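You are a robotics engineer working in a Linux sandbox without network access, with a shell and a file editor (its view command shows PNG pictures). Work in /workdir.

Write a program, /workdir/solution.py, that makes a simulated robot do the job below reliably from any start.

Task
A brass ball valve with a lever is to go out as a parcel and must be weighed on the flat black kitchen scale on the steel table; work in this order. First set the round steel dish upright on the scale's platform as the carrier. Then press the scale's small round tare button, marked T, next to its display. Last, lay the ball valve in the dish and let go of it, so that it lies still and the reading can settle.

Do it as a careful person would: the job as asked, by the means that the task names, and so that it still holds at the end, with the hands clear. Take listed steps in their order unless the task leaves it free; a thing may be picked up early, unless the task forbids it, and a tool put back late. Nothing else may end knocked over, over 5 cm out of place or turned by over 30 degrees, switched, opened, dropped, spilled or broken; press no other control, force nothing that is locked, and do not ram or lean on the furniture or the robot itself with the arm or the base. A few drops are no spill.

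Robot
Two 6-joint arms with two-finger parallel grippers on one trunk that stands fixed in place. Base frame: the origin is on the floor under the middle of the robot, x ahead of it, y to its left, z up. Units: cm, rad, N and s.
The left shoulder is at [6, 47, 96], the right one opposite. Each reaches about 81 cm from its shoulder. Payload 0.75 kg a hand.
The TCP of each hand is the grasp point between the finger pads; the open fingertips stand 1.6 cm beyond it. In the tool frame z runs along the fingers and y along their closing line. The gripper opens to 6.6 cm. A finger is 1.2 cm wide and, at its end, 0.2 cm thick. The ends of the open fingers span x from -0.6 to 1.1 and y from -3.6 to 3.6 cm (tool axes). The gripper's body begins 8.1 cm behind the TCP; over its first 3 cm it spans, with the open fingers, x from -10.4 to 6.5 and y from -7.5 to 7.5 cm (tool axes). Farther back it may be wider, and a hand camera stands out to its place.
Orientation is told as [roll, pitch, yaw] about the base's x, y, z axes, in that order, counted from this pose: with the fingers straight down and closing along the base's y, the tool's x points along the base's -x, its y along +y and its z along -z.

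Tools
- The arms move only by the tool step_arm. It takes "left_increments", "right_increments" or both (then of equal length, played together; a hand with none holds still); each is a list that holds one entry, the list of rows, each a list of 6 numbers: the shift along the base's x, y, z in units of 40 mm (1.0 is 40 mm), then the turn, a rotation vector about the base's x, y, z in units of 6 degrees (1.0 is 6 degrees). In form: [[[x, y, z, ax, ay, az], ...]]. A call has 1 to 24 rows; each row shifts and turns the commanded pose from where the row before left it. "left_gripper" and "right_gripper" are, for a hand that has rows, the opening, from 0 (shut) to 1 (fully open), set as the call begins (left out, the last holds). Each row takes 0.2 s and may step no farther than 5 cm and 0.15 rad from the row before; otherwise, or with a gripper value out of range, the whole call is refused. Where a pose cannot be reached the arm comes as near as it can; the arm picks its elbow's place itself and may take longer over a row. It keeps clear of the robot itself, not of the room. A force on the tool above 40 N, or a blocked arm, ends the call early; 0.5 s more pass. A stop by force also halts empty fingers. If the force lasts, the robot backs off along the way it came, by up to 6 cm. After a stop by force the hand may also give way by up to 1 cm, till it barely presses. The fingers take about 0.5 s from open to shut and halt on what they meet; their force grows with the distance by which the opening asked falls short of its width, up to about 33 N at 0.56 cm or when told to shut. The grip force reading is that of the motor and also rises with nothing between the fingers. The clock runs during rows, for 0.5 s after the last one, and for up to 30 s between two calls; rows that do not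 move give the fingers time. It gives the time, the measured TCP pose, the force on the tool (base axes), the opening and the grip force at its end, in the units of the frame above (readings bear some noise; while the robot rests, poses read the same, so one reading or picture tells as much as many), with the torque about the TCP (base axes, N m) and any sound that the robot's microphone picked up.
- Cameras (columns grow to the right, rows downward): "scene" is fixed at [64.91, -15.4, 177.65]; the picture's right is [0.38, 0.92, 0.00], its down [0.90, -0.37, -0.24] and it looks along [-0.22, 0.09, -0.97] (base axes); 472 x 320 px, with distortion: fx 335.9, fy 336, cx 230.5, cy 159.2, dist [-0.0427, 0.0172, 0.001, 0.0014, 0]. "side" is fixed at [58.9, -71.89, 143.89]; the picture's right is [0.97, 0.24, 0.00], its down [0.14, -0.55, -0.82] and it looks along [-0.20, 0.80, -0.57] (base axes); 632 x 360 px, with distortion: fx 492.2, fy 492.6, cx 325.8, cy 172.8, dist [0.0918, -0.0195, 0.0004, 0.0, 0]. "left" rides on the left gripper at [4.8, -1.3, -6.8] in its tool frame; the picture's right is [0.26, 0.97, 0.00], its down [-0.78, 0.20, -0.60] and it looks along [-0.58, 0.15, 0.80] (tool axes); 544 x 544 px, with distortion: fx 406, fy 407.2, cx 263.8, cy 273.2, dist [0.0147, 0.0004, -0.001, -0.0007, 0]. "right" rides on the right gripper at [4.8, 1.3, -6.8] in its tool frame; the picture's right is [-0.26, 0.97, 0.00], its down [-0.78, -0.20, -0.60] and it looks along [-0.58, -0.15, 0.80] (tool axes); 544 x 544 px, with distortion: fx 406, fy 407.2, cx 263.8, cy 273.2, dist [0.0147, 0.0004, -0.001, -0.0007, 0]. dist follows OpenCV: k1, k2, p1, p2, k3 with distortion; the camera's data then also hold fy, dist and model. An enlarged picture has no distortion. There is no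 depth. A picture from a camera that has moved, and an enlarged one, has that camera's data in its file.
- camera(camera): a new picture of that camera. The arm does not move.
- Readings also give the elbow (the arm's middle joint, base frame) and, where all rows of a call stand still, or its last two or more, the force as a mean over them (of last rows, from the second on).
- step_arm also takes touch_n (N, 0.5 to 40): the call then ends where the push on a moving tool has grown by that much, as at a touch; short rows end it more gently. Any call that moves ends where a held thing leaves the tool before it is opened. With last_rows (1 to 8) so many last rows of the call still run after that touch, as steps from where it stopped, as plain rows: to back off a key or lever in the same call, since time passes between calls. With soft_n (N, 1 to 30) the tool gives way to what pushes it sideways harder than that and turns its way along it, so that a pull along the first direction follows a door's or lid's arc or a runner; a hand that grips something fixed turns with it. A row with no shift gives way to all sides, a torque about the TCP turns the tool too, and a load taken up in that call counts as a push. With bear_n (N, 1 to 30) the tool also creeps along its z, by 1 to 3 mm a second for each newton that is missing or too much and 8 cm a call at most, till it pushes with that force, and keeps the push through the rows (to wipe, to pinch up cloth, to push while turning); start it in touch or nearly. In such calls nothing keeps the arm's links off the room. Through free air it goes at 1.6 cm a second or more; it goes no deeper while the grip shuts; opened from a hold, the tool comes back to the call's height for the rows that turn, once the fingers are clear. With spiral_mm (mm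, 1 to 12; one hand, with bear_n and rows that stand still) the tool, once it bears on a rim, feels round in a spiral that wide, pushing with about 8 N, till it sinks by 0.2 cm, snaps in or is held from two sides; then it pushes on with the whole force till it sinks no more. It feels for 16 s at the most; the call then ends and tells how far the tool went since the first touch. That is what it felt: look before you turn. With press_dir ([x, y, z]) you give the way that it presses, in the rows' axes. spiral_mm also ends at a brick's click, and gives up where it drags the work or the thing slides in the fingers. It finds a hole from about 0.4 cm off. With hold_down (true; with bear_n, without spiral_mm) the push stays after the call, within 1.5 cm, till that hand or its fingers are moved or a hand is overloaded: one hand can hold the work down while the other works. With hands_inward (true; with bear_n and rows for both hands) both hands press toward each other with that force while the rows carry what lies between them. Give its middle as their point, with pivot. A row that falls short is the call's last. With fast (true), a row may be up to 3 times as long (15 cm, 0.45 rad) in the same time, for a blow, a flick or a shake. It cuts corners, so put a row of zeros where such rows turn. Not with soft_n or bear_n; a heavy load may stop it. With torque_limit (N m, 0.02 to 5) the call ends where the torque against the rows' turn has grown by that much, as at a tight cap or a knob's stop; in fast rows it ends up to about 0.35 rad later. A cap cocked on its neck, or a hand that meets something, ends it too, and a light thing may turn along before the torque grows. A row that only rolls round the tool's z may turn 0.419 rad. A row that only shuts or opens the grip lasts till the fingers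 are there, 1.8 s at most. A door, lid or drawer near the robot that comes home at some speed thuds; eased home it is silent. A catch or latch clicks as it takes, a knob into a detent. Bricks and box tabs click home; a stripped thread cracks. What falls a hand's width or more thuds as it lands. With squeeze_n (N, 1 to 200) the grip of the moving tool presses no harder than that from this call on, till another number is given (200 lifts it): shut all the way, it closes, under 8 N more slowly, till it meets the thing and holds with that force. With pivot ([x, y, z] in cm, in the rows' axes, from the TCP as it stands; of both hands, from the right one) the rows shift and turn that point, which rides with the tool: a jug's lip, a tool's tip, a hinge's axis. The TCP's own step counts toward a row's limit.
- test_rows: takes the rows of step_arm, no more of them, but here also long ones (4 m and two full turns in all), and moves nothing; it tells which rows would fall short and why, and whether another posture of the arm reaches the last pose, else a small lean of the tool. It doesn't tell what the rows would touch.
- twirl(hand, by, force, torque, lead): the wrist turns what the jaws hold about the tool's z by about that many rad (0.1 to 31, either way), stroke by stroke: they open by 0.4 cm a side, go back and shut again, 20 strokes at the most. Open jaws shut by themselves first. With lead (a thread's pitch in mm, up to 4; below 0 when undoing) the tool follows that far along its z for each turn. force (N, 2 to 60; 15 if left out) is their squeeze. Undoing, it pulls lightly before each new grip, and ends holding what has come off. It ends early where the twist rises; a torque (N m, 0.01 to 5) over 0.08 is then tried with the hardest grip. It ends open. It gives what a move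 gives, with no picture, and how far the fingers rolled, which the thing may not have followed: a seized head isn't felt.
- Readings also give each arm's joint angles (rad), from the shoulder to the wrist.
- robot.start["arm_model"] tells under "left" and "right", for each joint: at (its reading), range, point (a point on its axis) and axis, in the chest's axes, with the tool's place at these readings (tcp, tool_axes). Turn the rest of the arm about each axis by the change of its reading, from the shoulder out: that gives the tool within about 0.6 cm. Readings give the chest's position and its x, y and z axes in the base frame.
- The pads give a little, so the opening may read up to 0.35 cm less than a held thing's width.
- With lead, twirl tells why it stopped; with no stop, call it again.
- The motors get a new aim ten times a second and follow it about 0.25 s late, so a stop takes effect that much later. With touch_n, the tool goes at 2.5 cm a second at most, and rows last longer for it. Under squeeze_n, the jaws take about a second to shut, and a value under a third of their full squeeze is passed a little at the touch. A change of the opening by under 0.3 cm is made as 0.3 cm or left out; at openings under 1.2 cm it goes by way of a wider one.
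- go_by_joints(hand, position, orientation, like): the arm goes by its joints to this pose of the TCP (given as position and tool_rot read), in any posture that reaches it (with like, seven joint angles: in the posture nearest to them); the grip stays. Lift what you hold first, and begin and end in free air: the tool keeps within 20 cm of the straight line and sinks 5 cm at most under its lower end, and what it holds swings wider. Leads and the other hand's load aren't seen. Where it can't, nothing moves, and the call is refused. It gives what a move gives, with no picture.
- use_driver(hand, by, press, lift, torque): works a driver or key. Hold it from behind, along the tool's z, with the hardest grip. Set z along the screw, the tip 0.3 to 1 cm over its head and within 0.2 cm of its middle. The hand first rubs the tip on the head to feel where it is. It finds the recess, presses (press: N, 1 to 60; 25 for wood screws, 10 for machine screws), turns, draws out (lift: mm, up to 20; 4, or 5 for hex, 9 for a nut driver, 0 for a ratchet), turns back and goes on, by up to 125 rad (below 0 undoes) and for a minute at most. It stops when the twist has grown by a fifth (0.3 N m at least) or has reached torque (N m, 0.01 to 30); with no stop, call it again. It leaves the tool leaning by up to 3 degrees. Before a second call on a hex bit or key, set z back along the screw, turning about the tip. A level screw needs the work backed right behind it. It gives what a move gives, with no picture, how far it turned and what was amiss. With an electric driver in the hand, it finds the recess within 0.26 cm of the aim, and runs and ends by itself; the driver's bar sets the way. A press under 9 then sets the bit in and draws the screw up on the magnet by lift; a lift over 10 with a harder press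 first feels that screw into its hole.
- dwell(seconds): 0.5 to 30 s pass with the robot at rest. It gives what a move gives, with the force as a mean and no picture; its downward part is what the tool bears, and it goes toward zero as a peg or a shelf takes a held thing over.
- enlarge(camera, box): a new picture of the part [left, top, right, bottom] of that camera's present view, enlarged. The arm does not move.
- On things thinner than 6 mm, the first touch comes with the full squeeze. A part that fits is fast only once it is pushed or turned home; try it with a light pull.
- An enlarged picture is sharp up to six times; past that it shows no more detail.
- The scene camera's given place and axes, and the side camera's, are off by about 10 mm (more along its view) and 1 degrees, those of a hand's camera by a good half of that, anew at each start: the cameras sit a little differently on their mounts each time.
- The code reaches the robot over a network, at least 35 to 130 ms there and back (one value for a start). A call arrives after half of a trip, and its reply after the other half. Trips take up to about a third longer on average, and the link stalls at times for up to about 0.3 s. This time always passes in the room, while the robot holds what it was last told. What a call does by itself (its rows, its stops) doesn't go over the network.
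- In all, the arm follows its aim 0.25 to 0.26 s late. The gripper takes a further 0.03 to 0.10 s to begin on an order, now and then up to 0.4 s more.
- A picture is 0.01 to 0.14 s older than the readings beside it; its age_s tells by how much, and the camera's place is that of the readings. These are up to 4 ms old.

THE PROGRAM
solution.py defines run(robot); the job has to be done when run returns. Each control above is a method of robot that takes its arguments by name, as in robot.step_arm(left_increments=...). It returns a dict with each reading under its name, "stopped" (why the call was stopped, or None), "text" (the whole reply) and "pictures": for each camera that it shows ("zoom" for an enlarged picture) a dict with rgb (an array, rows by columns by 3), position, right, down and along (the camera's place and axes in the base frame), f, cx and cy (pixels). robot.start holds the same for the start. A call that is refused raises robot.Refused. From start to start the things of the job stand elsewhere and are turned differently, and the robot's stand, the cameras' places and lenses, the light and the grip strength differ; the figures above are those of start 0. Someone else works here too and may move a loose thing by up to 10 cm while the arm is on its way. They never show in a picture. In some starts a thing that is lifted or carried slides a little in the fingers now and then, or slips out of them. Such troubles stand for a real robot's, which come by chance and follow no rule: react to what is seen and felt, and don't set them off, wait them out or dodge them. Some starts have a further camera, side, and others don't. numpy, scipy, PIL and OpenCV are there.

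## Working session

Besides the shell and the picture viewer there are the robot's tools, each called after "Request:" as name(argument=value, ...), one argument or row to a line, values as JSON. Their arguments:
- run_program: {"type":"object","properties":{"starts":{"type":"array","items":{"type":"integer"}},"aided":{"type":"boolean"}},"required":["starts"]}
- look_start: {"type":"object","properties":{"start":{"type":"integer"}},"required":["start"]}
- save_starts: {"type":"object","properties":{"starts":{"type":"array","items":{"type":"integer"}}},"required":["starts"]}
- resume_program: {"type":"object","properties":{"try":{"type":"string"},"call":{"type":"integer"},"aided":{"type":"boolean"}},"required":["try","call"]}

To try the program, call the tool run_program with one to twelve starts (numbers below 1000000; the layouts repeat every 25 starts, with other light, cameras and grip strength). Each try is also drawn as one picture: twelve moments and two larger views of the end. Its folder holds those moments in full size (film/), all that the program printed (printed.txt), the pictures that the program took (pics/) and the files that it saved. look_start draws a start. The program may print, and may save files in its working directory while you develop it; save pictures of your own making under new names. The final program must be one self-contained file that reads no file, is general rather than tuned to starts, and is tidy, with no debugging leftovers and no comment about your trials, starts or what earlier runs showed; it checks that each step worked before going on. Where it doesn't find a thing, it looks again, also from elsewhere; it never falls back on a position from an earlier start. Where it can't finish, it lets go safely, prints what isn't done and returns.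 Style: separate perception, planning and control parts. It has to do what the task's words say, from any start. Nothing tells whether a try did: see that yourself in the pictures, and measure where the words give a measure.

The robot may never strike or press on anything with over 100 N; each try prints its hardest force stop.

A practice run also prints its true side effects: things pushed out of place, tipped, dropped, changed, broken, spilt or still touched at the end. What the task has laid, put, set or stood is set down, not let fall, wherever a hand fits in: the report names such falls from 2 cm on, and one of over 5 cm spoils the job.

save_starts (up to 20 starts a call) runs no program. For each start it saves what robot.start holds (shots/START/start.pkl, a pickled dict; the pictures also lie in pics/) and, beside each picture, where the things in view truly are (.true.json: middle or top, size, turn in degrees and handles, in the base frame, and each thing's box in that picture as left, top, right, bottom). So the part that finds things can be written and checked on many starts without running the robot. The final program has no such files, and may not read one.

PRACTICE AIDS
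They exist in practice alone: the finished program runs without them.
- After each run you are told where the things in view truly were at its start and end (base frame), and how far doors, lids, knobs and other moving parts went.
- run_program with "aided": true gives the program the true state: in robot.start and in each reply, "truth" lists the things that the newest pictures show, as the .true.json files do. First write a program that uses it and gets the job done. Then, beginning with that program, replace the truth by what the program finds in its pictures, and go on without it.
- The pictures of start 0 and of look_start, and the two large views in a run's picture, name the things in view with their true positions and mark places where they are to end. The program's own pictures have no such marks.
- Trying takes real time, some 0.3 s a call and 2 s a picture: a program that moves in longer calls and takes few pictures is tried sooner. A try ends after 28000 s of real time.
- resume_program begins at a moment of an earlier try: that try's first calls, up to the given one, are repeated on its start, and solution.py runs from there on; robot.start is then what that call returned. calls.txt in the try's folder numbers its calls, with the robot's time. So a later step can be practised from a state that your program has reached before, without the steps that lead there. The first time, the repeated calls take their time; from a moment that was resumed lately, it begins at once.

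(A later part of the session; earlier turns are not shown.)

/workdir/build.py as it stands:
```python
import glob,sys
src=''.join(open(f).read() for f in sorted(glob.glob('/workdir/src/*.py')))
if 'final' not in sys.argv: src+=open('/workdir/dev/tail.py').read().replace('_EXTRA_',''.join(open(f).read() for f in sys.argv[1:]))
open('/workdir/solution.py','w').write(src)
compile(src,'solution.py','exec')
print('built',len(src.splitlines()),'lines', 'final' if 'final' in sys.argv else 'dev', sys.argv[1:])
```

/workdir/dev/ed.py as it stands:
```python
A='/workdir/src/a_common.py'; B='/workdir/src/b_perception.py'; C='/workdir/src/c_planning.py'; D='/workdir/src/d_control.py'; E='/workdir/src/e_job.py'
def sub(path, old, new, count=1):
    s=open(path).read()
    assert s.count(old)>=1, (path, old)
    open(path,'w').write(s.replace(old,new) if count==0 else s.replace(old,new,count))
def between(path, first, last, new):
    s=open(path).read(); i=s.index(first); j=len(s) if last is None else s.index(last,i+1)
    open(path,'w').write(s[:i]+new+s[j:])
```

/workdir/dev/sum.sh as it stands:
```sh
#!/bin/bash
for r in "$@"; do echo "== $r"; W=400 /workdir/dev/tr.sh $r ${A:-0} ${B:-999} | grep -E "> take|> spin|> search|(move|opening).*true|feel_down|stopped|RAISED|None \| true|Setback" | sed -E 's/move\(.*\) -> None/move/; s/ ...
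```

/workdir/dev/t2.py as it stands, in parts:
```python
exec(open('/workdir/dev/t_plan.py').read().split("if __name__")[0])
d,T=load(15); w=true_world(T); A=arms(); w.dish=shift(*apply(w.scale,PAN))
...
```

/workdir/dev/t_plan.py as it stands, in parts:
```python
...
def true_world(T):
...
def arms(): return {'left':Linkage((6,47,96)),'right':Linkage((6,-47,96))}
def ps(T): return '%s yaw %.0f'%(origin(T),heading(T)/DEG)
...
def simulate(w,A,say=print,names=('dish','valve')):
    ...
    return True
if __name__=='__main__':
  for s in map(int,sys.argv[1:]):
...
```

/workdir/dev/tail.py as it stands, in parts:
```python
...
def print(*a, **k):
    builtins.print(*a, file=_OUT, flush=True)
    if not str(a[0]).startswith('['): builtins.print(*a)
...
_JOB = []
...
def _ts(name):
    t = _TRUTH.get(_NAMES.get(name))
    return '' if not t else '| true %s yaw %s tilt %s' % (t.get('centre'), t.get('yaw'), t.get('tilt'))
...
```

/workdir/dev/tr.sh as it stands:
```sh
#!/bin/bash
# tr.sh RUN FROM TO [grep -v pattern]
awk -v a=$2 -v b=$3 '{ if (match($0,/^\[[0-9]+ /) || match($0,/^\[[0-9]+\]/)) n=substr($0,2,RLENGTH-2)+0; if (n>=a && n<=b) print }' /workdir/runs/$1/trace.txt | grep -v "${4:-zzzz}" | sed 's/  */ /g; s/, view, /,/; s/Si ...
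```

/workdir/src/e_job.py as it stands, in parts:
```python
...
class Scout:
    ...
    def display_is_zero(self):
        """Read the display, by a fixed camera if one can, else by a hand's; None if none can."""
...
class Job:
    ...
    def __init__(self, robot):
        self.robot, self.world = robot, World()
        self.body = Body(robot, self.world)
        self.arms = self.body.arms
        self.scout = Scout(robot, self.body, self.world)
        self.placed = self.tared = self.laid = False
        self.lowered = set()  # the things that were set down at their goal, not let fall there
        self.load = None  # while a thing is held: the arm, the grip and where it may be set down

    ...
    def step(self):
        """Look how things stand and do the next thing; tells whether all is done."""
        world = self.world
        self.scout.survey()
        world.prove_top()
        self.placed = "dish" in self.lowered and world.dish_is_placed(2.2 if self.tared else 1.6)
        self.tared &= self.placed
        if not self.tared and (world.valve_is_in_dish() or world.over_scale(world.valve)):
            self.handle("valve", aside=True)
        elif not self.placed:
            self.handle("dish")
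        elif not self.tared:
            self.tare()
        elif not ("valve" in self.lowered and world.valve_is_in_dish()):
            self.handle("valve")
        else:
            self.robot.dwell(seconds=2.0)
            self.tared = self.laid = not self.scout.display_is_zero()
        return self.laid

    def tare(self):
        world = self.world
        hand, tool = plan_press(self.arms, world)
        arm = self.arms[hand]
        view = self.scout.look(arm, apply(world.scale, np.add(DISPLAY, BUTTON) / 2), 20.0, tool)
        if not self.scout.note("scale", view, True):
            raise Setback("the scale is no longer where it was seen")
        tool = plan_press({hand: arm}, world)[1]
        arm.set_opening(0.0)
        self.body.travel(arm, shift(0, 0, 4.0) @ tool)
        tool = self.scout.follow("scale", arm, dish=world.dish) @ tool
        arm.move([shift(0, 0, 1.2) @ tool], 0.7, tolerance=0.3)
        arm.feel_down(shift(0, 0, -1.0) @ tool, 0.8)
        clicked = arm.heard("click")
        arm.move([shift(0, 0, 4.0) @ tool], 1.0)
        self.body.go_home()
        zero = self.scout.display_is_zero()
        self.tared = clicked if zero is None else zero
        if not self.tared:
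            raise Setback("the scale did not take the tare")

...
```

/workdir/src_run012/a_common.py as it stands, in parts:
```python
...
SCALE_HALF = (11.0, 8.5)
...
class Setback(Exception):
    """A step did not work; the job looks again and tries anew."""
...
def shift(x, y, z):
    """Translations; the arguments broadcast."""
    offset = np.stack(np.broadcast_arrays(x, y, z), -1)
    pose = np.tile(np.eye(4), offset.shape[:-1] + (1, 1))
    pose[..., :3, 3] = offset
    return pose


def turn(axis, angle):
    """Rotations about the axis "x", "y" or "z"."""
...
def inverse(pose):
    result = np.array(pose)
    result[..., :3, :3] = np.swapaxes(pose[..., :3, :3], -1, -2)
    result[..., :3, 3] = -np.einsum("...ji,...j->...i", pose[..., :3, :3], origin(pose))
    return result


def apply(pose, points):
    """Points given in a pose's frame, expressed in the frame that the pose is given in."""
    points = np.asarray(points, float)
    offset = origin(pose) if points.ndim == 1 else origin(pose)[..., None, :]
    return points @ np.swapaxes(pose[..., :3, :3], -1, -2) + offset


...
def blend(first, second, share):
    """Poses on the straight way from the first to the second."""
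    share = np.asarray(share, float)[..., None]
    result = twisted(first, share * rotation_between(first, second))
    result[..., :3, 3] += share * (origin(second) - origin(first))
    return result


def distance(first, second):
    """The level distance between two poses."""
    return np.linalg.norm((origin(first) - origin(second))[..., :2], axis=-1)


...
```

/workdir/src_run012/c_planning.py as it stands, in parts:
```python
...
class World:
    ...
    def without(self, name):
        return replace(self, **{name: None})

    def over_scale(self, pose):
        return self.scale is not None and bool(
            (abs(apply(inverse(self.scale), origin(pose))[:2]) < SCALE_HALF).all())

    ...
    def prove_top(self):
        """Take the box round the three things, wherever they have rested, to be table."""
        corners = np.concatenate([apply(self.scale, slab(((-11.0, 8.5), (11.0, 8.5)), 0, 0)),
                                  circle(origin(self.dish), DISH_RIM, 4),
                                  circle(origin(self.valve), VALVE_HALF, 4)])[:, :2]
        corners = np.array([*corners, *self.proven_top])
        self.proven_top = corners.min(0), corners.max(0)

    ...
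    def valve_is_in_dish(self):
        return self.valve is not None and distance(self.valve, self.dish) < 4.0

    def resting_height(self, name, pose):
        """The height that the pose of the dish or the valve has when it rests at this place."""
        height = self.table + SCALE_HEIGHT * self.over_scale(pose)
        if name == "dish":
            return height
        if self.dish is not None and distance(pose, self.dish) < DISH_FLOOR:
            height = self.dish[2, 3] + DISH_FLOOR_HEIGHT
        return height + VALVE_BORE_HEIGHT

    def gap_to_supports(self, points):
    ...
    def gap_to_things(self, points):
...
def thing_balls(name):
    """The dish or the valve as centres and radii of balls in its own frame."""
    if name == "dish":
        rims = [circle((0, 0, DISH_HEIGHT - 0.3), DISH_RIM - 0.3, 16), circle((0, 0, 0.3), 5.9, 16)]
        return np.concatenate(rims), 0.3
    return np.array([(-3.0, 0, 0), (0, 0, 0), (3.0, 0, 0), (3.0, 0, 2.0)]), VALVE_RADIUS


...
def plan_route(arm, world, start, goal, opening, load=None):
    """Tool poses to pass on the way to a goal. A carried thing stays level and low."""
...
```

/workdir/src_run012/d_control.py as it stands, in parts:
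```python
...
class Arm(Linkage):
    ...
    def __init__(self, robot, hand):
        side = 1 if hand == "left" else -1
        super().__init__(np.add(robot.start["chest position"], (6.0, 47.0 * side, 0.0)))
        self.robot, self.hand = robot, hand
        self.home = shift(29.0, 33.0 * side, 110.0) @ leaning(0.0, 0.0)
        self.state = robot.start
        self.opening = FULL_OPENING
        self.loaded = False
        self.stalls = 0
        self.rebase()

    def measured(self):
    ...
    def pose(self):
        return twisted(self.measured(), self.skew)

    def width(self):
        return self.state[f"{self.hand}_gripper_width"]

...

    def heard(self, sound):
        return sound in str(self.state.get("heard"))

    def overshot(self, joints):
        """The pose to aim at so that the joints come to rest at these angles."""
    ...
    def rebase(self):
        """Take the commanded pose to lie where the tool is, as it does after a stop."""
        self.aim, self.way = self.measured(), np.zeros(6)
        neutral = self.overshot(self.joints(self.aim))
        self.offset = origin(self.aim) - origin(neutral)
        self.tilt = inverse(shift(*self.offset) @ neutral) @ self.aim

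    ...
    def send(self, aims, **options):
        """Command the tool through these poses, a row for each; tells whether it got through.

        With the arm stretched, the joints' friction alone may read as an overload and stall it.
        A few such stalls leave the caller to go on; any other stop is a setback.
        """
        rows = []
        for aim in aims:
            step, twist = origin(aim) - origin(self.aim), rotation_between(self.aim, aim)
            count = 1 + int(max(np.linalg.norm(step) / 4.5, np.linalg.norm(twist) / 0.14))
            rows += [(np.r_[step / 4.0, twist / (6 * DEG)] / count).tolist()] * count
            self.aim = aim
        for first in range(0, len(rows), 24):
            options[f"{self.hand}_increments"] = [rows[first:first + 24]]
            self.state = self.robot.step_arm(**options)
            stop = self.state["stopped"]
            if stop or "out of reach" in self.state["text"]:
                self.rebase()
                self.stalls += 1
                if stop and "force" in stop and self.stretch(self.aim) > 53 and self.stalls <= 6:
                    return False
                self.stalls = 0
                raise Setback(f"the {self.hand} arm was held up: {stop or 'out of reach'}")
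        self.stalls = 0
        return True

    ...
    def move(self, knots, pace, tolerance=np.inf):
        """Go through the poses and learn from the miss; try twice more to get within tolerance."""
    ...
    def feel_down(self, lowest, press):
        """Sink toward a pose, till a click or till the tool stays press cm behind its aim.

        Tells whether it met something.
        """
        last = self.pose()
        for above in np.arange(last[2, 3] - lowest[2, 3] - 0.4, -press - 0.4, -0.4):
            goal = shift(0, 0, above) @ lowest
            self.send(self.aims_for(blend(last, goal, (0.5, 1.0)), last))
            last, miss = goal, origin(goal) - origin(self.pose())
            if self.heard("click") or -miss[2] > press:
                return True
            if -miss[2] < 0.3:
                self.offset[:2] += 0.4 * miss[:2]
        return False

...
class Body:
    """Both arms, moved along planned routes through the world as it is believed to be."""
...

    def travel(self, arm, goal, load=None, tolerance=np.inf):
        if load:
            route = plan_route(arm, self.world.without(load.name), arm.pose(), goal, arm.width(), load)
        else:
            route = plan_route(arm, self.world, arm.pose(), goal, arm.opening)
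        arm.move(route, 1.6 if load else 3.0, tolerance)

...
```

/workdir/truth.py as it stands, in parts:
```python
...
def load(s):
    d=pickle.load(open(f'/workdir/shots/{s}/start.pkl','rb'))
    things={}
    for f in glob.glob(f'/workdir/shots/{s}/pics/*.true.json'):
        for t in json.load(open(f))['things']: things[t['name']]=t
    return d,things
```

```bash
cd /workdir && W=200 dev/tr.sh 014_start101 44 220 "opening left 6.6\|opening right 6.6\|29. 33. 110\|29. -33. 110" | grep -v "sight(scale\|follow(valve\|move(1" | head -90
```

```text
[44] opening left 0.0 w 0.00 
[45] move(2..[43.51 7.46 92.69] yaw 133 tilt 5, 3.00, inf) -> None left err [ 0.15 -0.14 0.02] F [-15.9, 17.1, -4.3] w 0.00
[46] follow(scale, left) -> [-0.1 0.02 0. ] yaw 0 [51.78 13.21 86.89] yaw 0| true [52.0, 13.4, 85.9] yaw -90.0
 !! heard 51 click
[51] feel_down([43.41 7.47 87.69] yaw 133 tilt 5, 0.80) -> True [43.25 7.59 88.74] yaw 134 tilt 5 F [-4.3, 3.0, 5.5] w 0.00
[53] move(2..[ 29. 33. 110.] yaw 180, 3.00, inf) -> None left err [ 0.09 0.01 -0.18] F [10.1, -7.5, 4.8] w 0.00
[55] display_is_zero() -> True 
[55] > survey()
[56] sight(dish,False) -> ([54.1 13.22 86.93] yaw 0 cam [ 0. -0. -0.] score 0.76) | true [54.0, 13.4, 88.9] yaw 55.0
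[56] sight(valve,False) -> ([ 65.56 -14.73 86.8 ] yaw 15 score 0.96) | true [65.5, -14.4, 87.2] yaw 15.0
[56] plan_handling(valve (False,)) -> Transfer(right Grip(valve at [-3.09 0. 0.63] lean 35 askew 0 open 6.6) to [39.33 -1. 86.79] yaw -15 final False cost 0.7) (1.8s)
[56] > inspect(right, valve)
[57] move(2..[ 55.19 -30.99 105.24] yaw -166 tilt 25, 3.00, inf) -> None right err [ 0.07 0.2 -0.15] F [-14.1, -4.8, -3.8] w 6.61
[58] note_bottle(1..view) -> None [ 72.8 -30.2 85.04] yaw 80| true [72.0, -30.6, 96.2] yaw -90.0 skew {'left': array([ 0.8 , 0.25, -0.83]), 'right': array([-1.64, -2.16, 2.77])}
[59] move(2..[ 57.38 -16.77 95.92] yaw -152 tilt 25, 3.00, inf) -> None right err [ 0.19 -0.05 0.19] F [-19.1, -11.7, -4.5] w 6.61
[60] sight(valve,True) -> ([ 65.53 -14.38 86.91] yaw 15 cam [0.33 0.41 0.57] score 0.96) | true [65.5, -14.4, 87.2] yaw 15.0
[60] plan_handling(valve (False, 'right')) -> Transfer(right Grip(valve at [-3.09 0. 0.63] lean 35 askew 0 open 6.6) to [39.33 -1. 86.79] yaw -15 final False cost 0.7) (2.0s)
[60] > take(right, Grip(valve at [-3.09 0. 0.63] lean 35 askew 0 open 6.6))
[61] move(2..[ 59.79 -15.96 93.44] yaw -165 tilt 35, 3.00, inf) -> None right err [-0.03 0.08 -0.06] F [3.0, 1.5, 6.2] w 6.61
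[66] opening right 0.0 w 2.55 | true [65.5, -14.3, 87.2] yaw 15.0 tilt 1
[67] > put(right, Grip(valve at [-3.09 0. 0.63] lean 35 askew 0 open 6.6), [39.33 -1. 86.79] yaw -15, False)
[69] move(2..[36.34 -0.2 89.93] yaw 165 tilt 35, 1.60, 0.70) -> None right err [-0.09 0.06 0.35] F [-7.7, -20.2, -2.7] w 2.55| true [39.7, -0.8, 90.2] yaw -15.0 tilt 1
[69] > set_down(right, Grip(valve at [-3.09 0. 0.63] lean 35 askew 0 open 6.6), [36.34 -0.2 87.43] yaw 165 tilt 35)
[79] feel_down([36.34 -0.2 85.93] yaw 165 tilt 35, 0.60) -> True [36.57 -0.07 87.23] yaw 165 tilt 36 F [1.4, 12.1, 13.7] w 2.55
[82] > survey()
[84] sight(dish,False) -> ([54.1 13.22 86.93] yaw 0 cam [-0. 0. -0.] score 0.77) | true [54.0, 13.4, 88.9] yaw 55.0
[84] sight(valve,False) -> ([40.13 -0.48 86.8 ] yaw -19 score 0.83) | true [40.1, -0.7, 87.2] yaw -15.0
[84] plan_handling(valve (False,)) -> Transfer(left Grip(valve at [0.02 0. 0.65] lean 21 askew 0 open 6.6) to [54.1 13.22 89.93] yaw -20 final True cost 1.9) (1.0s)
[84] > inspect(left, valve)
[85] move(2..[36.74 3.78 97.94] yaw 126 tilt 10, 3.00, inf) -> None left err [-0.15 0.18 -0.01] F [-11.3, 16.7, -6.0] w 6.58
[86] sight(valve,True) -> ([40.01 -0.74 86.75] yaw -14 cam [0.78 0.04 0.69] score 0.98) | true [40.1, -0.7, 87.2] yaw -15.0
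[86] plan_handling(valve (False, 'left')) -> Transfer(left Grip(valve at [0.02 0. 0.65] lean 21 askew 0 open 6.6) to [54.1 13.22 89.93] yaw -20 final True cost 1.9) (0.9s)
[86] > take(left, Grip(valve at [0.02 0. 0.65] lean 21 askew 0 open 6.6))
[87] move(2..[38.29 -0.3 93.87] yaw 166 tilt 21, 3.00, inf) -> None left err [-0.03 0.09 -0.1 ] F [-10.3, 19.5, -3.5] w 6.58
[92] opening left 0.0 w 3.28 | true [40.1, -0.7, 87.2] yaw -15.0
[93] > put(left, Grip(valve at [0.02 0. 0.65] lean 21 askew 0 open 6.6), [54.1 13.22 89.93] yaw -20, True)
[ !! stopped at call 94 stopped in row 14 (left hand): the held thing left the tool; the commanded pose is now the stretch ['54.7', '43.1']
 !! heard 94 click
[94] move(2..[54.11 13.21 95.23] yaw 160 tilt 21, 1.60, 0.70) RAISED 
Setback: the left arm was held up: stopped in row 14 (left hand): the held thing left the tool; the commanded pose is now the measured one
[97] > survey()
[98] move(2..[ 29. 33. 110.] yaw 180, 3.00, inf) -> None left err [ 0.02 -0.14 -0.29] F [9.4, -6.3, 5.3] w 6.61
[99] sight(dish,False) -> ([54.07 13.21 86.92] yaw 0 cam [-0. -0. 0.] score 0.75) | true [54.0, 13.4, 88.9] yaw 56.0
[99] sight(valve,False) -> ([42.86 5.57 88.59] yaw -62 score 0.91) | true [42.9, 5.8, 89.1] yaw -60.0 tilt 6
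[99] plan_handling(valve (False,)) -> Transfer(left Grip(valve at [-2.85 0. 0.64] lean 14 askew 0 open 5.0) to [54.07 13.21 89.92] yaw -60 final True cost 1.0) (0.8s)
[99] > inspect(left, valve)
[100] move(2..[39.06 9.46 99.73] yaw 132 tilt 10, 3.00, inf) -> None left err [-0.07 0.07 0.17] F [-10.6, 13.6, -4.4] w 6.61
[101] sight(valve,True) -> ([42.98 5.56 88.4 ] yaw -62 cam [0.55 0.29 0.81] score 0.95) | true [42.9, 5.8, 89.1] yaw -60.0 tilt 6
[101] plan_handling(valve (False, 'left')) -> Transfer(left Grip(valve at [-2.85 0. 0.64] lean 14 askew 0 open 5.0) to [54.07 13.21 89.92] yaw -60 final True cost 1.1) (0.7s)
[101] > take(left, Grip(valve at [-2.85 0. 0.64] lean 14 askew 0 open 5.0))
[102] opening left 5.0 w 4.99 
[103] move(2..[41.09 9.16 95.69] yaw 118 tilt 14, 3.00, inf) -> None left err [ 0.09 0.06 -0.09] F [2.0, -3.4, 6.1] w 4.99
[108] opening left 0.0 w 2.55 | true [42.9, 5.8, 89.1] yaw -61.0 tilt 6
[109] > put(left, Grip(valve at [-2.85 0. 0.64] lean 14 askew 0 open 5.0), [54.07 13.21 89.92] yaw -60, True)
[110] move(2..[52.64 15.68 95.22] yaw 120 tilt 14, 1.60, 0.70) -> None left err [-0.15 -0.3 0.27] F [-22.1, 10.6, -6.7] w 2.55| true [53.7, 13.4, 93.4] yaw -61.0 tilt 8
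[111] follow(dish, left) RAISED | true [61.4, 17.1, 88.9] yaw 63.0
Setback: the dish has been moved
[111] > set_down(left, Grip(valve at [-2.85 0. 0.64] lean 14 askew 0 open 5.0), [41.56 8.02 89.3 ] yaw 118 tilt 14)
[112] move(2..[41.56 8.02 91.8 ] yaw 118 tilt 14, 1.60, inf) -> None left err [ 0.29 0.3 -0.12] F [16.7, -15.0, -2.5] w 2.55| true [43.1, 6.4, 89.5] yaw -63.0 tilt 8
 !! heard 115 click
[115] feel_down([41.56 8.02 87.8 ] yaw 118 tilt 14, 0.60) -> True [41.68 8.02 91.08] yaw 118 tilt 15 F [3.8, -3.1, 10.8] w 2.55
[117] opening left 5.0 w 4.96 | true [42.9, 6.0, 89.1] yaw -62.0 tilt 6
[118] > survey()
[119] move(2..[ 29. 33. 110.] yaw 180, 3.00, inf) -> None left err [ 0.11 -0.22 -0.13] F [10.5, -7.5, 5.1] w 4.96
[121] sight(dish,False) -> ([61.49 16.99 86.9 ] yaw 0 cam [ 0. -0. 0.] score 0.78) | true [61.4, 17.1, 88.9] yaw 63.0
[121] sight(valve,False) -> ([42.82 5.85 88.59] yaw -63 score 0.91) | true [42.9, 6.0, 89.1] yaw -62.0 tilt 6
[121] plan_handling(valve (True,)) -> Transfer(left Grip(valve at [-2.77 0. 0.63] lean 7 askew 0 open 6.6) to [37.33 -1. 86.79] yaw -60 final False cost 0.2) (2.1s)
[121] > inspect(left, valve)
[122] move(2..[39. 9.74 99.73] yaw 132 tilt 10, 3.00, inf) -> None left err [-0.17 0.09 0.06] F [-10.5, 13.1, -3.9] w 6.55
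[123] sight(valve,True) -> ([42.95 5.9 88.52] yaw -63 cam [ 0.55 -0.02 0.69] score 0.95) | true [42.9, 6.0, 89.1] yaw -62.0 tilt 6
[123] plan_handling(valve (True, 'left')) -> Transfer(left Grip(valve at [-2.77 0. 0.63] lean 7 askew 0 open 6.6) to [37.33 -1. 86.79] yaw -60 final False cost 0.2) (2.0s)
[123] > take(left, Grip(valve at [-2.77 0. 0.63] lean 7 askew 0 open 6.6))
[124] move(2..[41.44 8.92 95.91] yaw 117 tilt 7, 3.00, inf) -> None left err [0.14 0.08 0.16] F [-14.8, 14.5, -5.1] w 6.55
[129] opening left 0.0 w 2.35 | true [42.7, 6.0, 89.1] yaw -63.0 tilt 6
[130] > put(left, Grip(valve at [-2.77 0. 0.63] lean 7 askew 0 open 6.6), [37.33 -1. 86.79] yaw -60, False)
[131] move(2..[35.94 1.41 89.92] yaw 120 tilt 7, 1.60, 0.70) -> None left err [0.03 0.08 0.13] F [-11.4, 18.8, -3.9] w 2.35| true [37.4, -0.7, 90.5] yaw -61.0 tilt 6
[131] > set_down(left, Grip(valve at [-2.77 0. 0.63] lean 7 askew 0 open 6.6), [35.94 1.41 87.42] yaw 120 tilt 7)
[141] feel_down([35.94 1.41 85.92] yaw 120 tilt 7, 0.60) -> True [36.1 1.2 86.9] yaw 120 tilt 8 F [3.2, -5.4, 13.7] w 2.35
[144] > survey()
[145] move(2..[ 29. 33. 110.] yaw 180, 3.00, inf) -> None left err [-0.04 0.05 -0.35] F [10.2, -6.4, 5.1] w 6.61
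[146] sight(dish,False) -> ([61.49 16.99 86.9 ] yaw 0 cam [-0. -0. 0.] score 0.78) | true [61.4, 17.1, 88.9] yaw 63.0
[146] sight(valve,False) -> ([37.36 -1.08 86.79] yaw -55 score 0.85) | true [37.6, -0.9, 87.2] yaw -61.0
[146] plan_handling(dish (False,)) -> Transfer(left Grip(dish at [-6.24 3.2 3.35] lean 15 askew -0 open 4.2) to [53.73 13.23 86.83] yaw 0 final True cost 0.0) (0.4s)
[146] > inspect(left, dish)
[147] move(2..[ 52.15 21.18 102.12] yaw 152 tilt 15, 3.00, inf) -> None left err [-0.21 -0.05 -0.1 ] F [-16.7, 9.2, -3.9] w 6.61
[148] sight(dish,True) -> ([61.01 17.15 87.03] yaw 0 cam [0.36 0.77 0.01] score 0.85) | true [61.4, 17.1, 88.9] yaw 63.0
[148] plan_handling(dish (False, 'left')) -> Transfer(left Grip(dish at [-4.7 5.2 3.35] lean 15 askew -0 open 4.2) to [53.73 13.23 86.83] yaw 0 final True cost 0.0) (0.4s)
[148] > take(left, Grip(dish at [-4.7 5.2 3.35] lean 15 askew -0 open 4.2))
[149] opening left 4.2 w 4.21 
[150] move(2..[55.39 23.26 97.01] yaw -135 tilt 15, 3.00, inf) -> None left err [ 0.04 -0.12 0.05] F [-14.5, 6.2, -1.9] w 4.21
```

View /workdir/runs/014_start101/film.png

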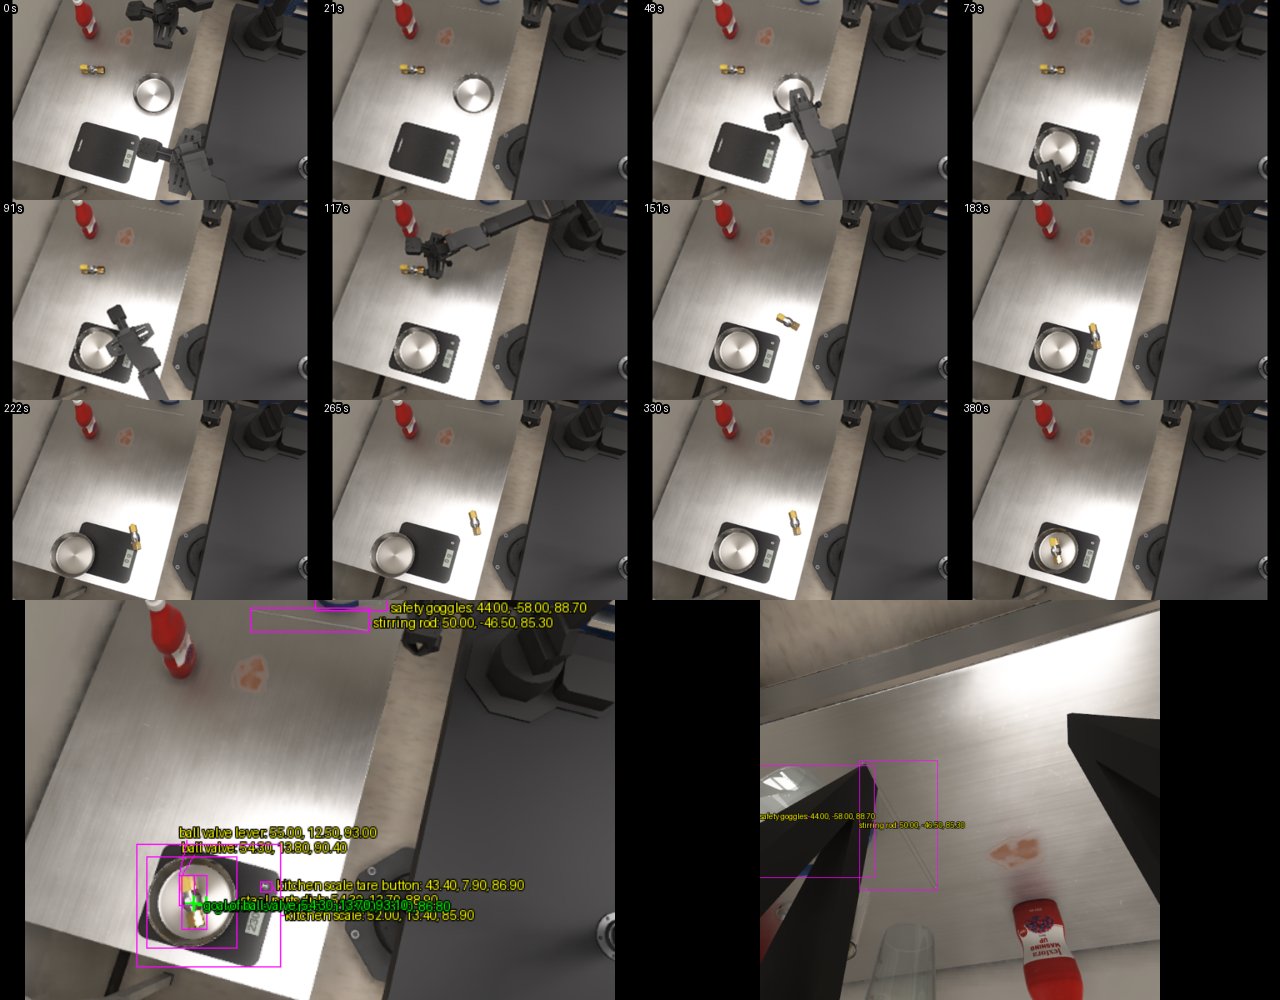

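```bash
cd /workdir && A=72 dev/sum.sh 014_start23 014_start123 ; A=77 dev/sum.sh 014_start113; A=55 dev/sum.sh 014_start124;  A=88 dev/sum.sh 014_start122; A=25 B=50 dev/sum.sh 014_start120
```

```text
== 014_start23
[72] feel 87.6 -> True [48.85 12.84 88.59] w 0.00
[79] TAKE right (valve at [ 4.19 -0.12 0.54] lean 56 askew -20 open 6.6))
[85] opening right 0.0 w 2.55 | true [67.2, 2.6, 87.3] yaw -144.0 tilt 1
[86] move right err [-0.05 0.08 -0.17]  w 2.55| true [67.2, 2.6, 89.5] yaw -144.0 tilt 2
[87] move right err [ 0.02 -0.1 0.46]  w 2.55| true [44.2, 0.5, 89.3] yaw -71.0 tilt 2
[94] feel 85.54 -> True [46.01 -4.15 87.89] w 2.55
[96] opening right 6.6 w 6.55 | true [44.0, 0.7, 87.2] yaw -71.0
[102] TAKE left (valve at [-0.06 0. 0.65] lean 28 askew 0 open 6.6))
[108] opening left 0.0 w 3.29 | true [44.0, 0.7, 87.2] yaw -71.0
[109] move left err [-0.02 -0. 0.66]  w 1.37| true [43.4, 1.6, 87.5] yaw -72.0 tilt 8
Setback: the valve slipped as it was lifted
[111] feel 85.88 -> True [44.15 1.14 90.38] w 1.37
[113] opening left 6.6 w 6.59 | true [43.2, 1.4, 87.2] yaw -72.0
[118] TAKE left (valve at [-0.06 0. 0.65] lean 28 askew 0 open 6.6))
[124] opening left 0.0 w 3.29 | true [43.2, 1.3, 87.2] yaw -72.0
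[125] move left err [-0.04 -0.02 0.01]  w 3.29| true [43.2, 1.4, 89.8] yaw -72.0
[126] move left err [-0.1 0.02 0.29]  w 3.29| true [59.9, 17.9, 95.3] yaw -39.0 tilt 1
[141] feel 88.78 -> True [59.96 18.5 90.35] w 3.29
[143] opening left 6.6 w 6.59 | true [60.1, 17.9, 90.4] yaw -39.0
== 014_start123
[75] feel 87.63 -> True [49.01 12.83 88.58] w 0.00
[82] TAKE right (valve at [ 4.19 -0.12 0.54] lean 56 askew -20 open 6.6))
[88] opening right 0.0 w 2.58 | true [67.2, 2.7, 87.2] yaw -143.0 tilt 1
[89] move right err [0.04 0.15 0.03]  w 2.55| true [67.3, 2.7, 89.2] yaw -145.0 tilt 7
[90] move right err [ 0.08 -0.08 0.39]  w 2.55| true [44.9, 1.1, 88.9] yaw -73.0 tilt 6
[96] feel 85.59 -> True [46.52 -3.55 88.39] w 2.55
[98] opening right 6.6 w 6.56 | true [44.9, 1.0, 87.2] yaw -69.0
[104] TAKE left (valve at [-0.06 0. 0.65] lean 28 askew 0 open 6.6))
[110] opening left 0.0 w 3.26 | true [44.8, 0.9, 87.2] yaw -69.0
[111] move left err [ 0.02 -0.02 0.16]  w 3.26| true [44.9, 1.0, 89.9] yaw -69.0 tilt 1
[112] move left err [-0.2 -0.02 0.25]  w 3.26| true [59.8, 18.6, 95.3] yaw -40.0 tilt 1
[127] feel 88.77 -> True [60.05 18.94 90.32] w 3.26
[129] opening left 6.6 w 6.60 | true [60.1, 18.4, 90.4] yaw -40.0
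== 014_start113
[77] feel 87.64 -> True [49.16 1.86 88.75] w 0.00
[86] > spin(right, 7..[-1.65 4.72 1.07] yaw 132 tilt 56)
[102] TAKE right (valve at [-3.31 0. 0.54] lean 56 askew 0 open 6.6))
[108] opening right 0.0 w 2.55 | true [75.0, -15.5, 87.2] yaw 37.0
[109] move right err [-0.12 0.03 -0.23]  w 2.55| true [74.9, -15.6, 89.5] yaw 37.0 tilt 1
[110] move right err [ 0.05 -0.16 0.27]  w 2.55| true [59.2, 7.4, 94.8] yaw 50.0 tilt 3
[122] feel 88.99 -> True [57.85 3.65 91.72] w 2.55
[124] opening right 6.6 w 6.55 | true [59.4, 7.1, 90.4] yaw 50.0
== 014_start124
[55] feel 87.63 -> True [43.54 -3.26 88.22] w 0.00
[64] > spin(right, 7..[-2.7 -3.78 1.29] yaw -127 tilt 41)
[79] TAKE right (valve at [-3.17 0. 0.61] lean 42 askew 0 open 5.0))
[86] opening right 0.0 w 2.57 | true [72.7, -32.3, 87.2] yaw -18.0
[87] move right err [-0.12 -0. -0.08]  w 2.57| true [72.7, -32.3, 89.8] yaw -18.0
[89] move right err [-0. -0.33 0.17]  w 2.57| true [55.4, 3.1, 95.8] yaw 40.0 tilt 2
[106] feel 88.71 -> True [52.58 1.4 89.52] w 2.57
[108] opening right 5.0 w 4.95 | true [55.5, 3.4, 90.4] yaw 39.0
== 014_start122
[88] feel 87.77 -> True [50.85 2.36 89.03] w 0.00
[95] TAKE right (valve at [-3.23 -0.05 0.58] lean 49 askew 10 open 6.6))
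[101] opening right 0.0 w 2.56 | true [68.2, -9.6, 87.2] yaw 12.0
[102] move right err [ 0.02 0.02 -0.16]  w 2.56| true [68.0, -9.6, 89.6] yaw 12.0
[103] move right err [0.07 0.01 0.46]  w 2.56| true [40.9, -5.1, 90.3] yaw -17.0 tilt 1
[113] feel 86.16 -> True [38.31 -4.06 87.56] w 2.56
[115] opening right 6.6 w 6.56 | true [41.0, -5.1, 87.2] yaw -17.0
[120] TAKE left (valve at [-3.09 0. 0.63] lean 35 askew 0 open 5.0))
[127] opening left 0.0 w 2.56 | true [41.1, -5.1, 87.2] yaw -17.0
[128] move left err [-0.01 0.08 -0.19]  w 2.56| true [40.9, -4.9, 89.4] yaw -17.0 tilt 1
[129] move left err [-0.04 -0.2 0.3 ]  w 2.56| true [63.3, 7.8, 95.1] yaw -32.0 tilt 2
[144] feel 89.31 -> True [59.93 8.88 90.96] w 2.56
[146] opening left 5.0 w 4.96 | true [62.9, 7.5, 90.4] yaw -32.0
== 014_start120
[25] opening left 0.0 w 0.29 | true [49.0, -5.0, 87.1] yaw -161.0
[26] move left err [ 0.06 0.09 -0.27]  w 0.25| true [48.8, -5.1, 89.2] yaw -162.0 tilt 1
[28] move left err [-0.3 -0.01 0.03]  w 0.25| true [52.9, 27.3, 91.0] yaw -162.0 tilt 1
[36] feel 88.46 -> True [48.97 32.7 90.3 ] w 0.25
[38] opening left 4.2 w 4.25 | true [53.2, 27.2, 88.9] yaw -163.0
```

```bash
cd /workdir && python - <<'E'
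exec(open('dev/ed.py').read())
sub(D,'''        self.stalls = 0
        self.rebase()
''','''        self.stalls = self.clicks = 0
        self.rebase()
''')
sub(D,'''    def heard(self, sound):
        return sound in str(self.state.get("heard"))

''','')
sub(D,'''            stop = self.state["stopped"]
''','''            self.clicks += "click" in str(self.state.get("heard"))
            stop = self.state["stopped"]
''')
sub(D,'''        """Sink toward a pose, till a click or till the tool stays press cm behind its aim.

        Tells whether it met something.
        """
        last = self.pose()
''','''        """Sink toward a pose, till a click or till the tool stays press cm behind its aim.

        Tells whether it met something.
        """
        last, clicks = self.pose(), self.clicks
''')
sub(D,'if self.heard("click") or -miss[2] > press:','if self.clicks > clicks or -miss[2] > press:')
sub(D,'''    def travel(self, arm, goal''','''    def clicks(self):
        return sum(arm.clicks for arm in self.arms.values())

    def travel(self, arm, goal''')
sub(C,'''    def resting_height(self''','''    def valve_is_in_the_way(self):
        """Whether the valve lies in the dish, on the scale or against it."""
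        balls, radius = thing_balls("valve")
        over = abs(apply(inverse(self.scale) @ self.valve, balls)[:, :2]) - radius < SCALE_HALF
        return self.valve_is_in_dish() or over.all(1).any()

    def resting_height(self''')
sub(E,'''        self.lowered = set()''','''        self.clicks = 0  # how often the button had clicked when the scale was tared
        self.lowered = set()''')
sub(E,'''        self.tared &= self.placed
        if not self.tared and (world.valve_is_in_dish() or world.over_scale(world.valve)):
''','''        self.tared &= self.placed and self.body.clicks() == self.clicks
        if not self.tared and world.valve_is_in_the_way():
''')
sub(E,'''        arm.feel_down(shift(0, 0, -1.0) @ tool, 0.8)
        clicked = arm.heard("click")
''','''        earlier = self.body.clicks()
        arm.feel_down(shift(0, 0, -1.0) @ tool, 0.8)
''')
sub(E,'''        zero = self.scout.display_is_zero()
        self.tared = clicked if zero is None else zero
''','''        self.clicks, zero = self.body.clicks(), self.scout.display_is_zero()
        self.tared = self.clicks > earlier if zero is None else zero
''')
E
python build.py; nproc; free -g | head -2; cat dev/lib.py
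cat > dev/t_mc.py <<'E'
import os; os.environ['OMP_NUM_THREADS']=os.environ['OPENBLAS_NUM_THREADS']='1'
src=open('/workdir/dev/t_plan.py').read().split("if __name__")[0]; exec(src)
from multiprocessing import Pool
def case(k):
    rng=np.random.default_rng(k); s=k%25; d,T=load(s); w=true_world(T); A=arms(); name=NAME
    for _ in range(200):
        a=rng.uniform(0,2*np.pi); r=rng.uniform(5,10)
        p=shift(r*np.cos(a),r*np.sin(a),0)@getattr(w,name)@turn('z',rng.uniform(-.4,.4))
        balls,rad=thing_balls(name); pts=apply(p,balls); o=replace(w.without(name),table=-np.inf)
        room=(np.minimum(o.gap_to_supports(pts),o.gap_to_things(pts))-rad).min()
        far=min(distance(p,shift(*x.shoulder)) for x in A.values())
        if room>1.0 and far<FAR and p[0,3]>36: break
    setattr(w,name,p); w.prove_top(); out=[]
    ok=simulate(w,A,say=lambda *a: out.append(' '.join(map(str,a))))
    return k,ok,'%s far %.1f room %.1f'%(ps(p),far,room),out
NAME=sys.argv[1]; FAR=float(sys.argv[2])
import io,contextlib
def quiet(k):
    with contextlib.redirect_stdout(io.StringIO()): return case(k)
if __name__=='__main__':
    ks=range(*map(int,sys.argv[3].split('-'))) if '-' in sys.argv[3] else list(map(int,sys.argv[3:]))
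    n=0;bad=0;steps=[]
    with Pool(os.cpu_count()) as P:
        for k,ok,txt,out in P.imap(quiet,ks):
            n+=1; steps.append(len(out))
            if not ok or len(out)>4: bad+=not ok; print(k,'layout',k%25,ok,txt,'|',len(out),out[-1][:60],flush=True)
    print(n,'cases',bad,'bad; steps',np.bincount(steps))
E
timeout 560 python dev/t_mc.py valve 76 0-100
```

```text
built 1750 lines dev []
2
               total        used        free      shared  buff/cache   available
Mem:               3           0           3           0           0           3
import sys,pickle,time,glob,os
sys.path.insert(0,'/workdir')
from mont import mont
from truth import load
for _f in sorted(glob.glob('/workdir/src/*.py')): exec(compile(open(_f).read(),_f,'exec'))
np.set_printoptions(precision=2,suppress=True,linewidth=200)
def rpose(r,h):
    T=shift(*r[h+'_position']); T[:3,:3]=Rotation.from_euler('xyz',r[h+'_tool_rot']).as_matrix(); return T@turn('y',np.pi)
def draw(view,outline,s,im=None,col=(0,255,0),z=1):
    if im is None: im=cv2.resize((view.rgb[...,::-1]*(0.6+0.4*view.clear[...,None])).astype(np.uint8),None,fx=z,fy=z,interpolation=cv2.INTER_CUBIC)
    u,_=outline.project(view,view.relative(s.pose,np.r_[s.camera_turn,np.zeros(5)]))
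    for p in u: cv2.circle(im,tuple((((p+.5)*z-.5)*16).clip(-1e5,1e5).astype(int).tolist()),12,col,-1,cv2.LINE_AA,4)
    return im
def log(r): return pickle.load(open((glob.glob(f'/workdir/runs/{r}/log.pkl') or glob.glob(f'/workdir/runs/{r}*/log.pkl'))[0],'rb'))
def truth(x,n): 
    for t in x.get('truth',[]): 
        if t['name']==n: return t
_cal={}
def logview(r,i,st,L=None):
    L=L or log(r); d,T=load(st); x=L[i][1]; k,p=list(x['pictures'].items())[0]; v=View(p)
    if k in HANDS:
        if (st,k) not in _cal:
            w=View(d['pictures'][k]); P=rpose(d,k)
            f=finger_outline(d[k+'_gripper_width']).fit(w,P,spreads(.4*DEG,.6,.6),samples=6000,tolerance=.3)
            _cal[st,k]=inverse(f.pose)@twisted(w.pose,f.camera_turn)
        P=rpose(x['state'],k); v.pivot=origin(P); v.pose=P@_cal[st,k]
        for f in finger_corners(x['state'][k+'_gripper_width'],(0,5.5)): v.cover(apply(P,f.reshape(-1,3)))
    for t in x.get('truth',[]): T[t['name']]=t
    return v,T
def drawvalve(v,f,im=None,z=1,crop=True):
    if im is None: im=cv2.resize((v.rgb[...,::-1]*(0.6+0.4*v.clear[...,None])).astype(np.uint8),None,fx=z,fy=z,interpolation=cv2.INTER_CUBIC)
    M=v.relative(f.pose,np.r_[f.camera_turn,np.zeros(5)])
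    for P,t in VALVE_PARTS:
        h=cv2.convexHull((((v.pinhole(apply(M,P))+.5)*z-.5)*16).clip(-1e5,1e5).astype(np.int32)); cv2.polylines(im,[h],True,(0,255,0) if t else (255,128,0),1,cv2.LINE_AA,4)
    if crop:
        u=(v.pinhole(origin(M))*z).astype(int); r=int(7*z*v.focal[0]/M[2,3]); 
        c=im[max(0,u[1]-r):max(0,u[1]+r),max(0,u[0]-r):max(0,u[0]+r)]
        if c.size: im=c
    return im
def rollof(T): return np.arctan2(T[2,1],T[2,2])
11 layout 11 True [ 65.48 -10.08  86.75] yaw 107 far 70.0 room 5.0 | 5    valve left at [-3.17  0.    0.61] lean 42 askew 0 open 5.
13 layout 13 True [ 71.51 -20.79  86.75] yaw 102 far 70.6 room 8.2 | 5    valve left at [-3.09  0.    0.63] lean 35 askew 0 open 5.
22 layout 22 True [64.3  -5.84 86.75] yaw -19 far 71.4 room 2.7 | 5    valve left at [-3.09  0.    0.63] lean 35 askew 0 open 5.
25 layout 0 True [ 73.46 -13.76  86.75] yaw 172 far 75.2 room 13.5 | 5    valve left at [0.02 0.   0.65] lean 21 askew 0 open 6.6 -
28 layout 3 True [ 76.46 -23.89  86.75] yaw 61 far 74.2 room 4.1 | 5    valve left at [-0.14  0.    0.63] lean 35 askew 0 open 6.
32 layout 7 True [61.42 -6.05 86.75] yaw 127 far 68.9 room 2.4 | 5    valve left at [-0.14  0.    0.63] lean 35 askew 0 open 6.
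36 layout 11 True [63.25 -9.16 86.75] yaw 120 far 68.6 room 4.4 | 5    valve left at [-3.17  0.    0.61] lean 42 askew 0 open 5.
38 layout 13 True [ 69.08 -16.94  86.75] yaw 93 far 69.9 room 11.7 | 5    valve left at [-3.09  0.    0.63] lean 35 askew 0 open 5.
46 layout 21 True [ 70.67 -11.51  86.75] yaw -22 far 73.8 room 8.8 | 5    valve left at [-0.06  0.    0.65] lean 28 askew 0 open 6.
57 layout 7 True [ 64.85 -14.42  86.75] yaw 141 far 67.3 room 9.9 | 5    valve left at [-0.14  0.    0.63] lean 35 askew 0 open 6.
82 layout 7 True [ 71.31 -11.8   86.75] yaw 107 far 74.2 room 10.2 | 5    valve left at [-0.14  0.    0.63] lean 35 askew 0 open 6.
100 cases 0 bad; steps [ 0  0 15 38 36 11]
```

```bash
cd /workdir && sed -i 's/if not ok or len(out)>4:/if not ok or len(out)>6:/' dev/t_mc.py && timeout 570 python dev/t_mc.py valve 90 100-200
```

```text
113 layout 13 False [ 80.5  -15.03  86.75] yaw 67 far 81.1 room 12.7 | 3    FAIL no hand can take the valve where it is
115 layout 15 False [ 76.26 -20.21  86.75] yaw 24 far 75.2 room 1.2 | 7    FAIL no hand can take the valve where it is
116 layout 16 False [69.5   0.79 86.75] yaw 74 far 78.5 room 10.4 | 2    FAIL no hand can take the valve where it is
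132 layout 7 False [73.44 -0.65 86.75] yaw 136 far 81.8 room 6.6 | 3    FAIL no hand can take the valve where it is
140 layout 15 False [75.45 -7.79 86.75] yaw 45 far 79.8 room 12.6 | 2    FAIL no hand can take the valve where it is
147 layout 22 False [ 77.19 -10.89  86.75] yaw 6 far 79.8 room 9.5 | 3    FAIL no hand can take the valve where it is
150 layout 0 False [ 80.45 -17.71  86.75] yaw -162 far 80.0 room 9.7 | 3    FAIL no hand can take the valve where it is
153 layout 3 False [ 82.09 -20.46  86.75] yaw 28 far 80.6 room 8.8 | 3    FAIL no hand can take the valve where it is
157 layout 7 False [70.03 -1.43 86.75] yaw 143 far 78.6 room 2.9 | 3    FAIL no hand can take the valve where it is
171 layout 21 False [73.23 -3.22 86.75] yaw -10 far 80.2 room 5.8 | 3    FAIL no hand can take the valve where it is
173 layout 23 False [72.25  6.43 86.75] yaw -130 far 77.7 room 3.2 | 3    FAIL no hand can take the valve where it is
174 layout 24 False [ 79.85 -35.28  86.75] yaw -33 far 74.8 room 4.2 | 5    FAIL no hand can take the valve where it is
182 layout 7 False [71.12 -2.01 86.75] yaw 124 far 79.2 room 4.7 | 3    FAIL no hand can take the valve where it is
184 layout 9 False [ 79.07 -17.72  86.75] yaw -119 far 78.7 room 11.1 | 5    FAIL no hand can take the valve where it is
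188 layout 13 False [ 82.38 -12.62  86.75] yaw 98 far 83.8 room 14.1 | 3    FAIL no hand can take the valve where it is
100 cases 15 bad; steps [ 0  0 11 47 37  4  0  1]
```

```bash
cd /workdir && timeout 570 python dev/t_mc.py dish 90 200-275
```

```text
75 cases 0 bad; steps [ 0  0  9 28 32  4  2]
```

```bash
cd /workdir && cat > dev/x_slip.py <<'E'

_tv = Body.travel
_done = set()
def _travel(self, arm, goal, load=None, tolerance=np.inf):
    job = _JOB[0]
    if load and load.name not in _done and job.world.over_scale(goal @ inverse(load.hold)):
        _done.add(load.name)
        rng = np.random.default_rng(int(job.robot.start['pictures']['scene']['rgb'].sum()) + len(_done))
        left = rng.uniform(4, 17) if load.name == 'dish' else rng.uniform(2.5, 11)
        route = plan_route(arm, self.world.without(load.name), arm.pose(), goal, arm.width(), load)
        knots = np.stack([arm.pose(), *route])
        path = blend(knots[:-1, None], knots[1:, None], np.linspace(0, 1, 30)[1:]).reshape(-1, 4, 4)
        k = int(np.argmax(distance(path @ inverse(load.hold), goal @ inverse(load.hold)) < left))
        arm.move([*route[:k // 29], path[k]], 1.6)
        arm.send([arm.aim] * 2, **{arm.hand + '_gripper': (arm.width() + 0.7) / 6.6})
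        arm.send([arm.aim] * 4, **{arm.hand + '_gripper': 0.0})
        print('   FORCED SLIP', load.name, '%.1f before goal, w %.2f' % (left, arm.width()), _ts(load.name))
        raise Setback('forced slip')
    return _tv(self, arm, goal, load, tolerance)
Body.travel = _travel
E
python build.py dev/x_slip.py
```

```text
built 1770 lines dev ['dev/x_slip.py']
```

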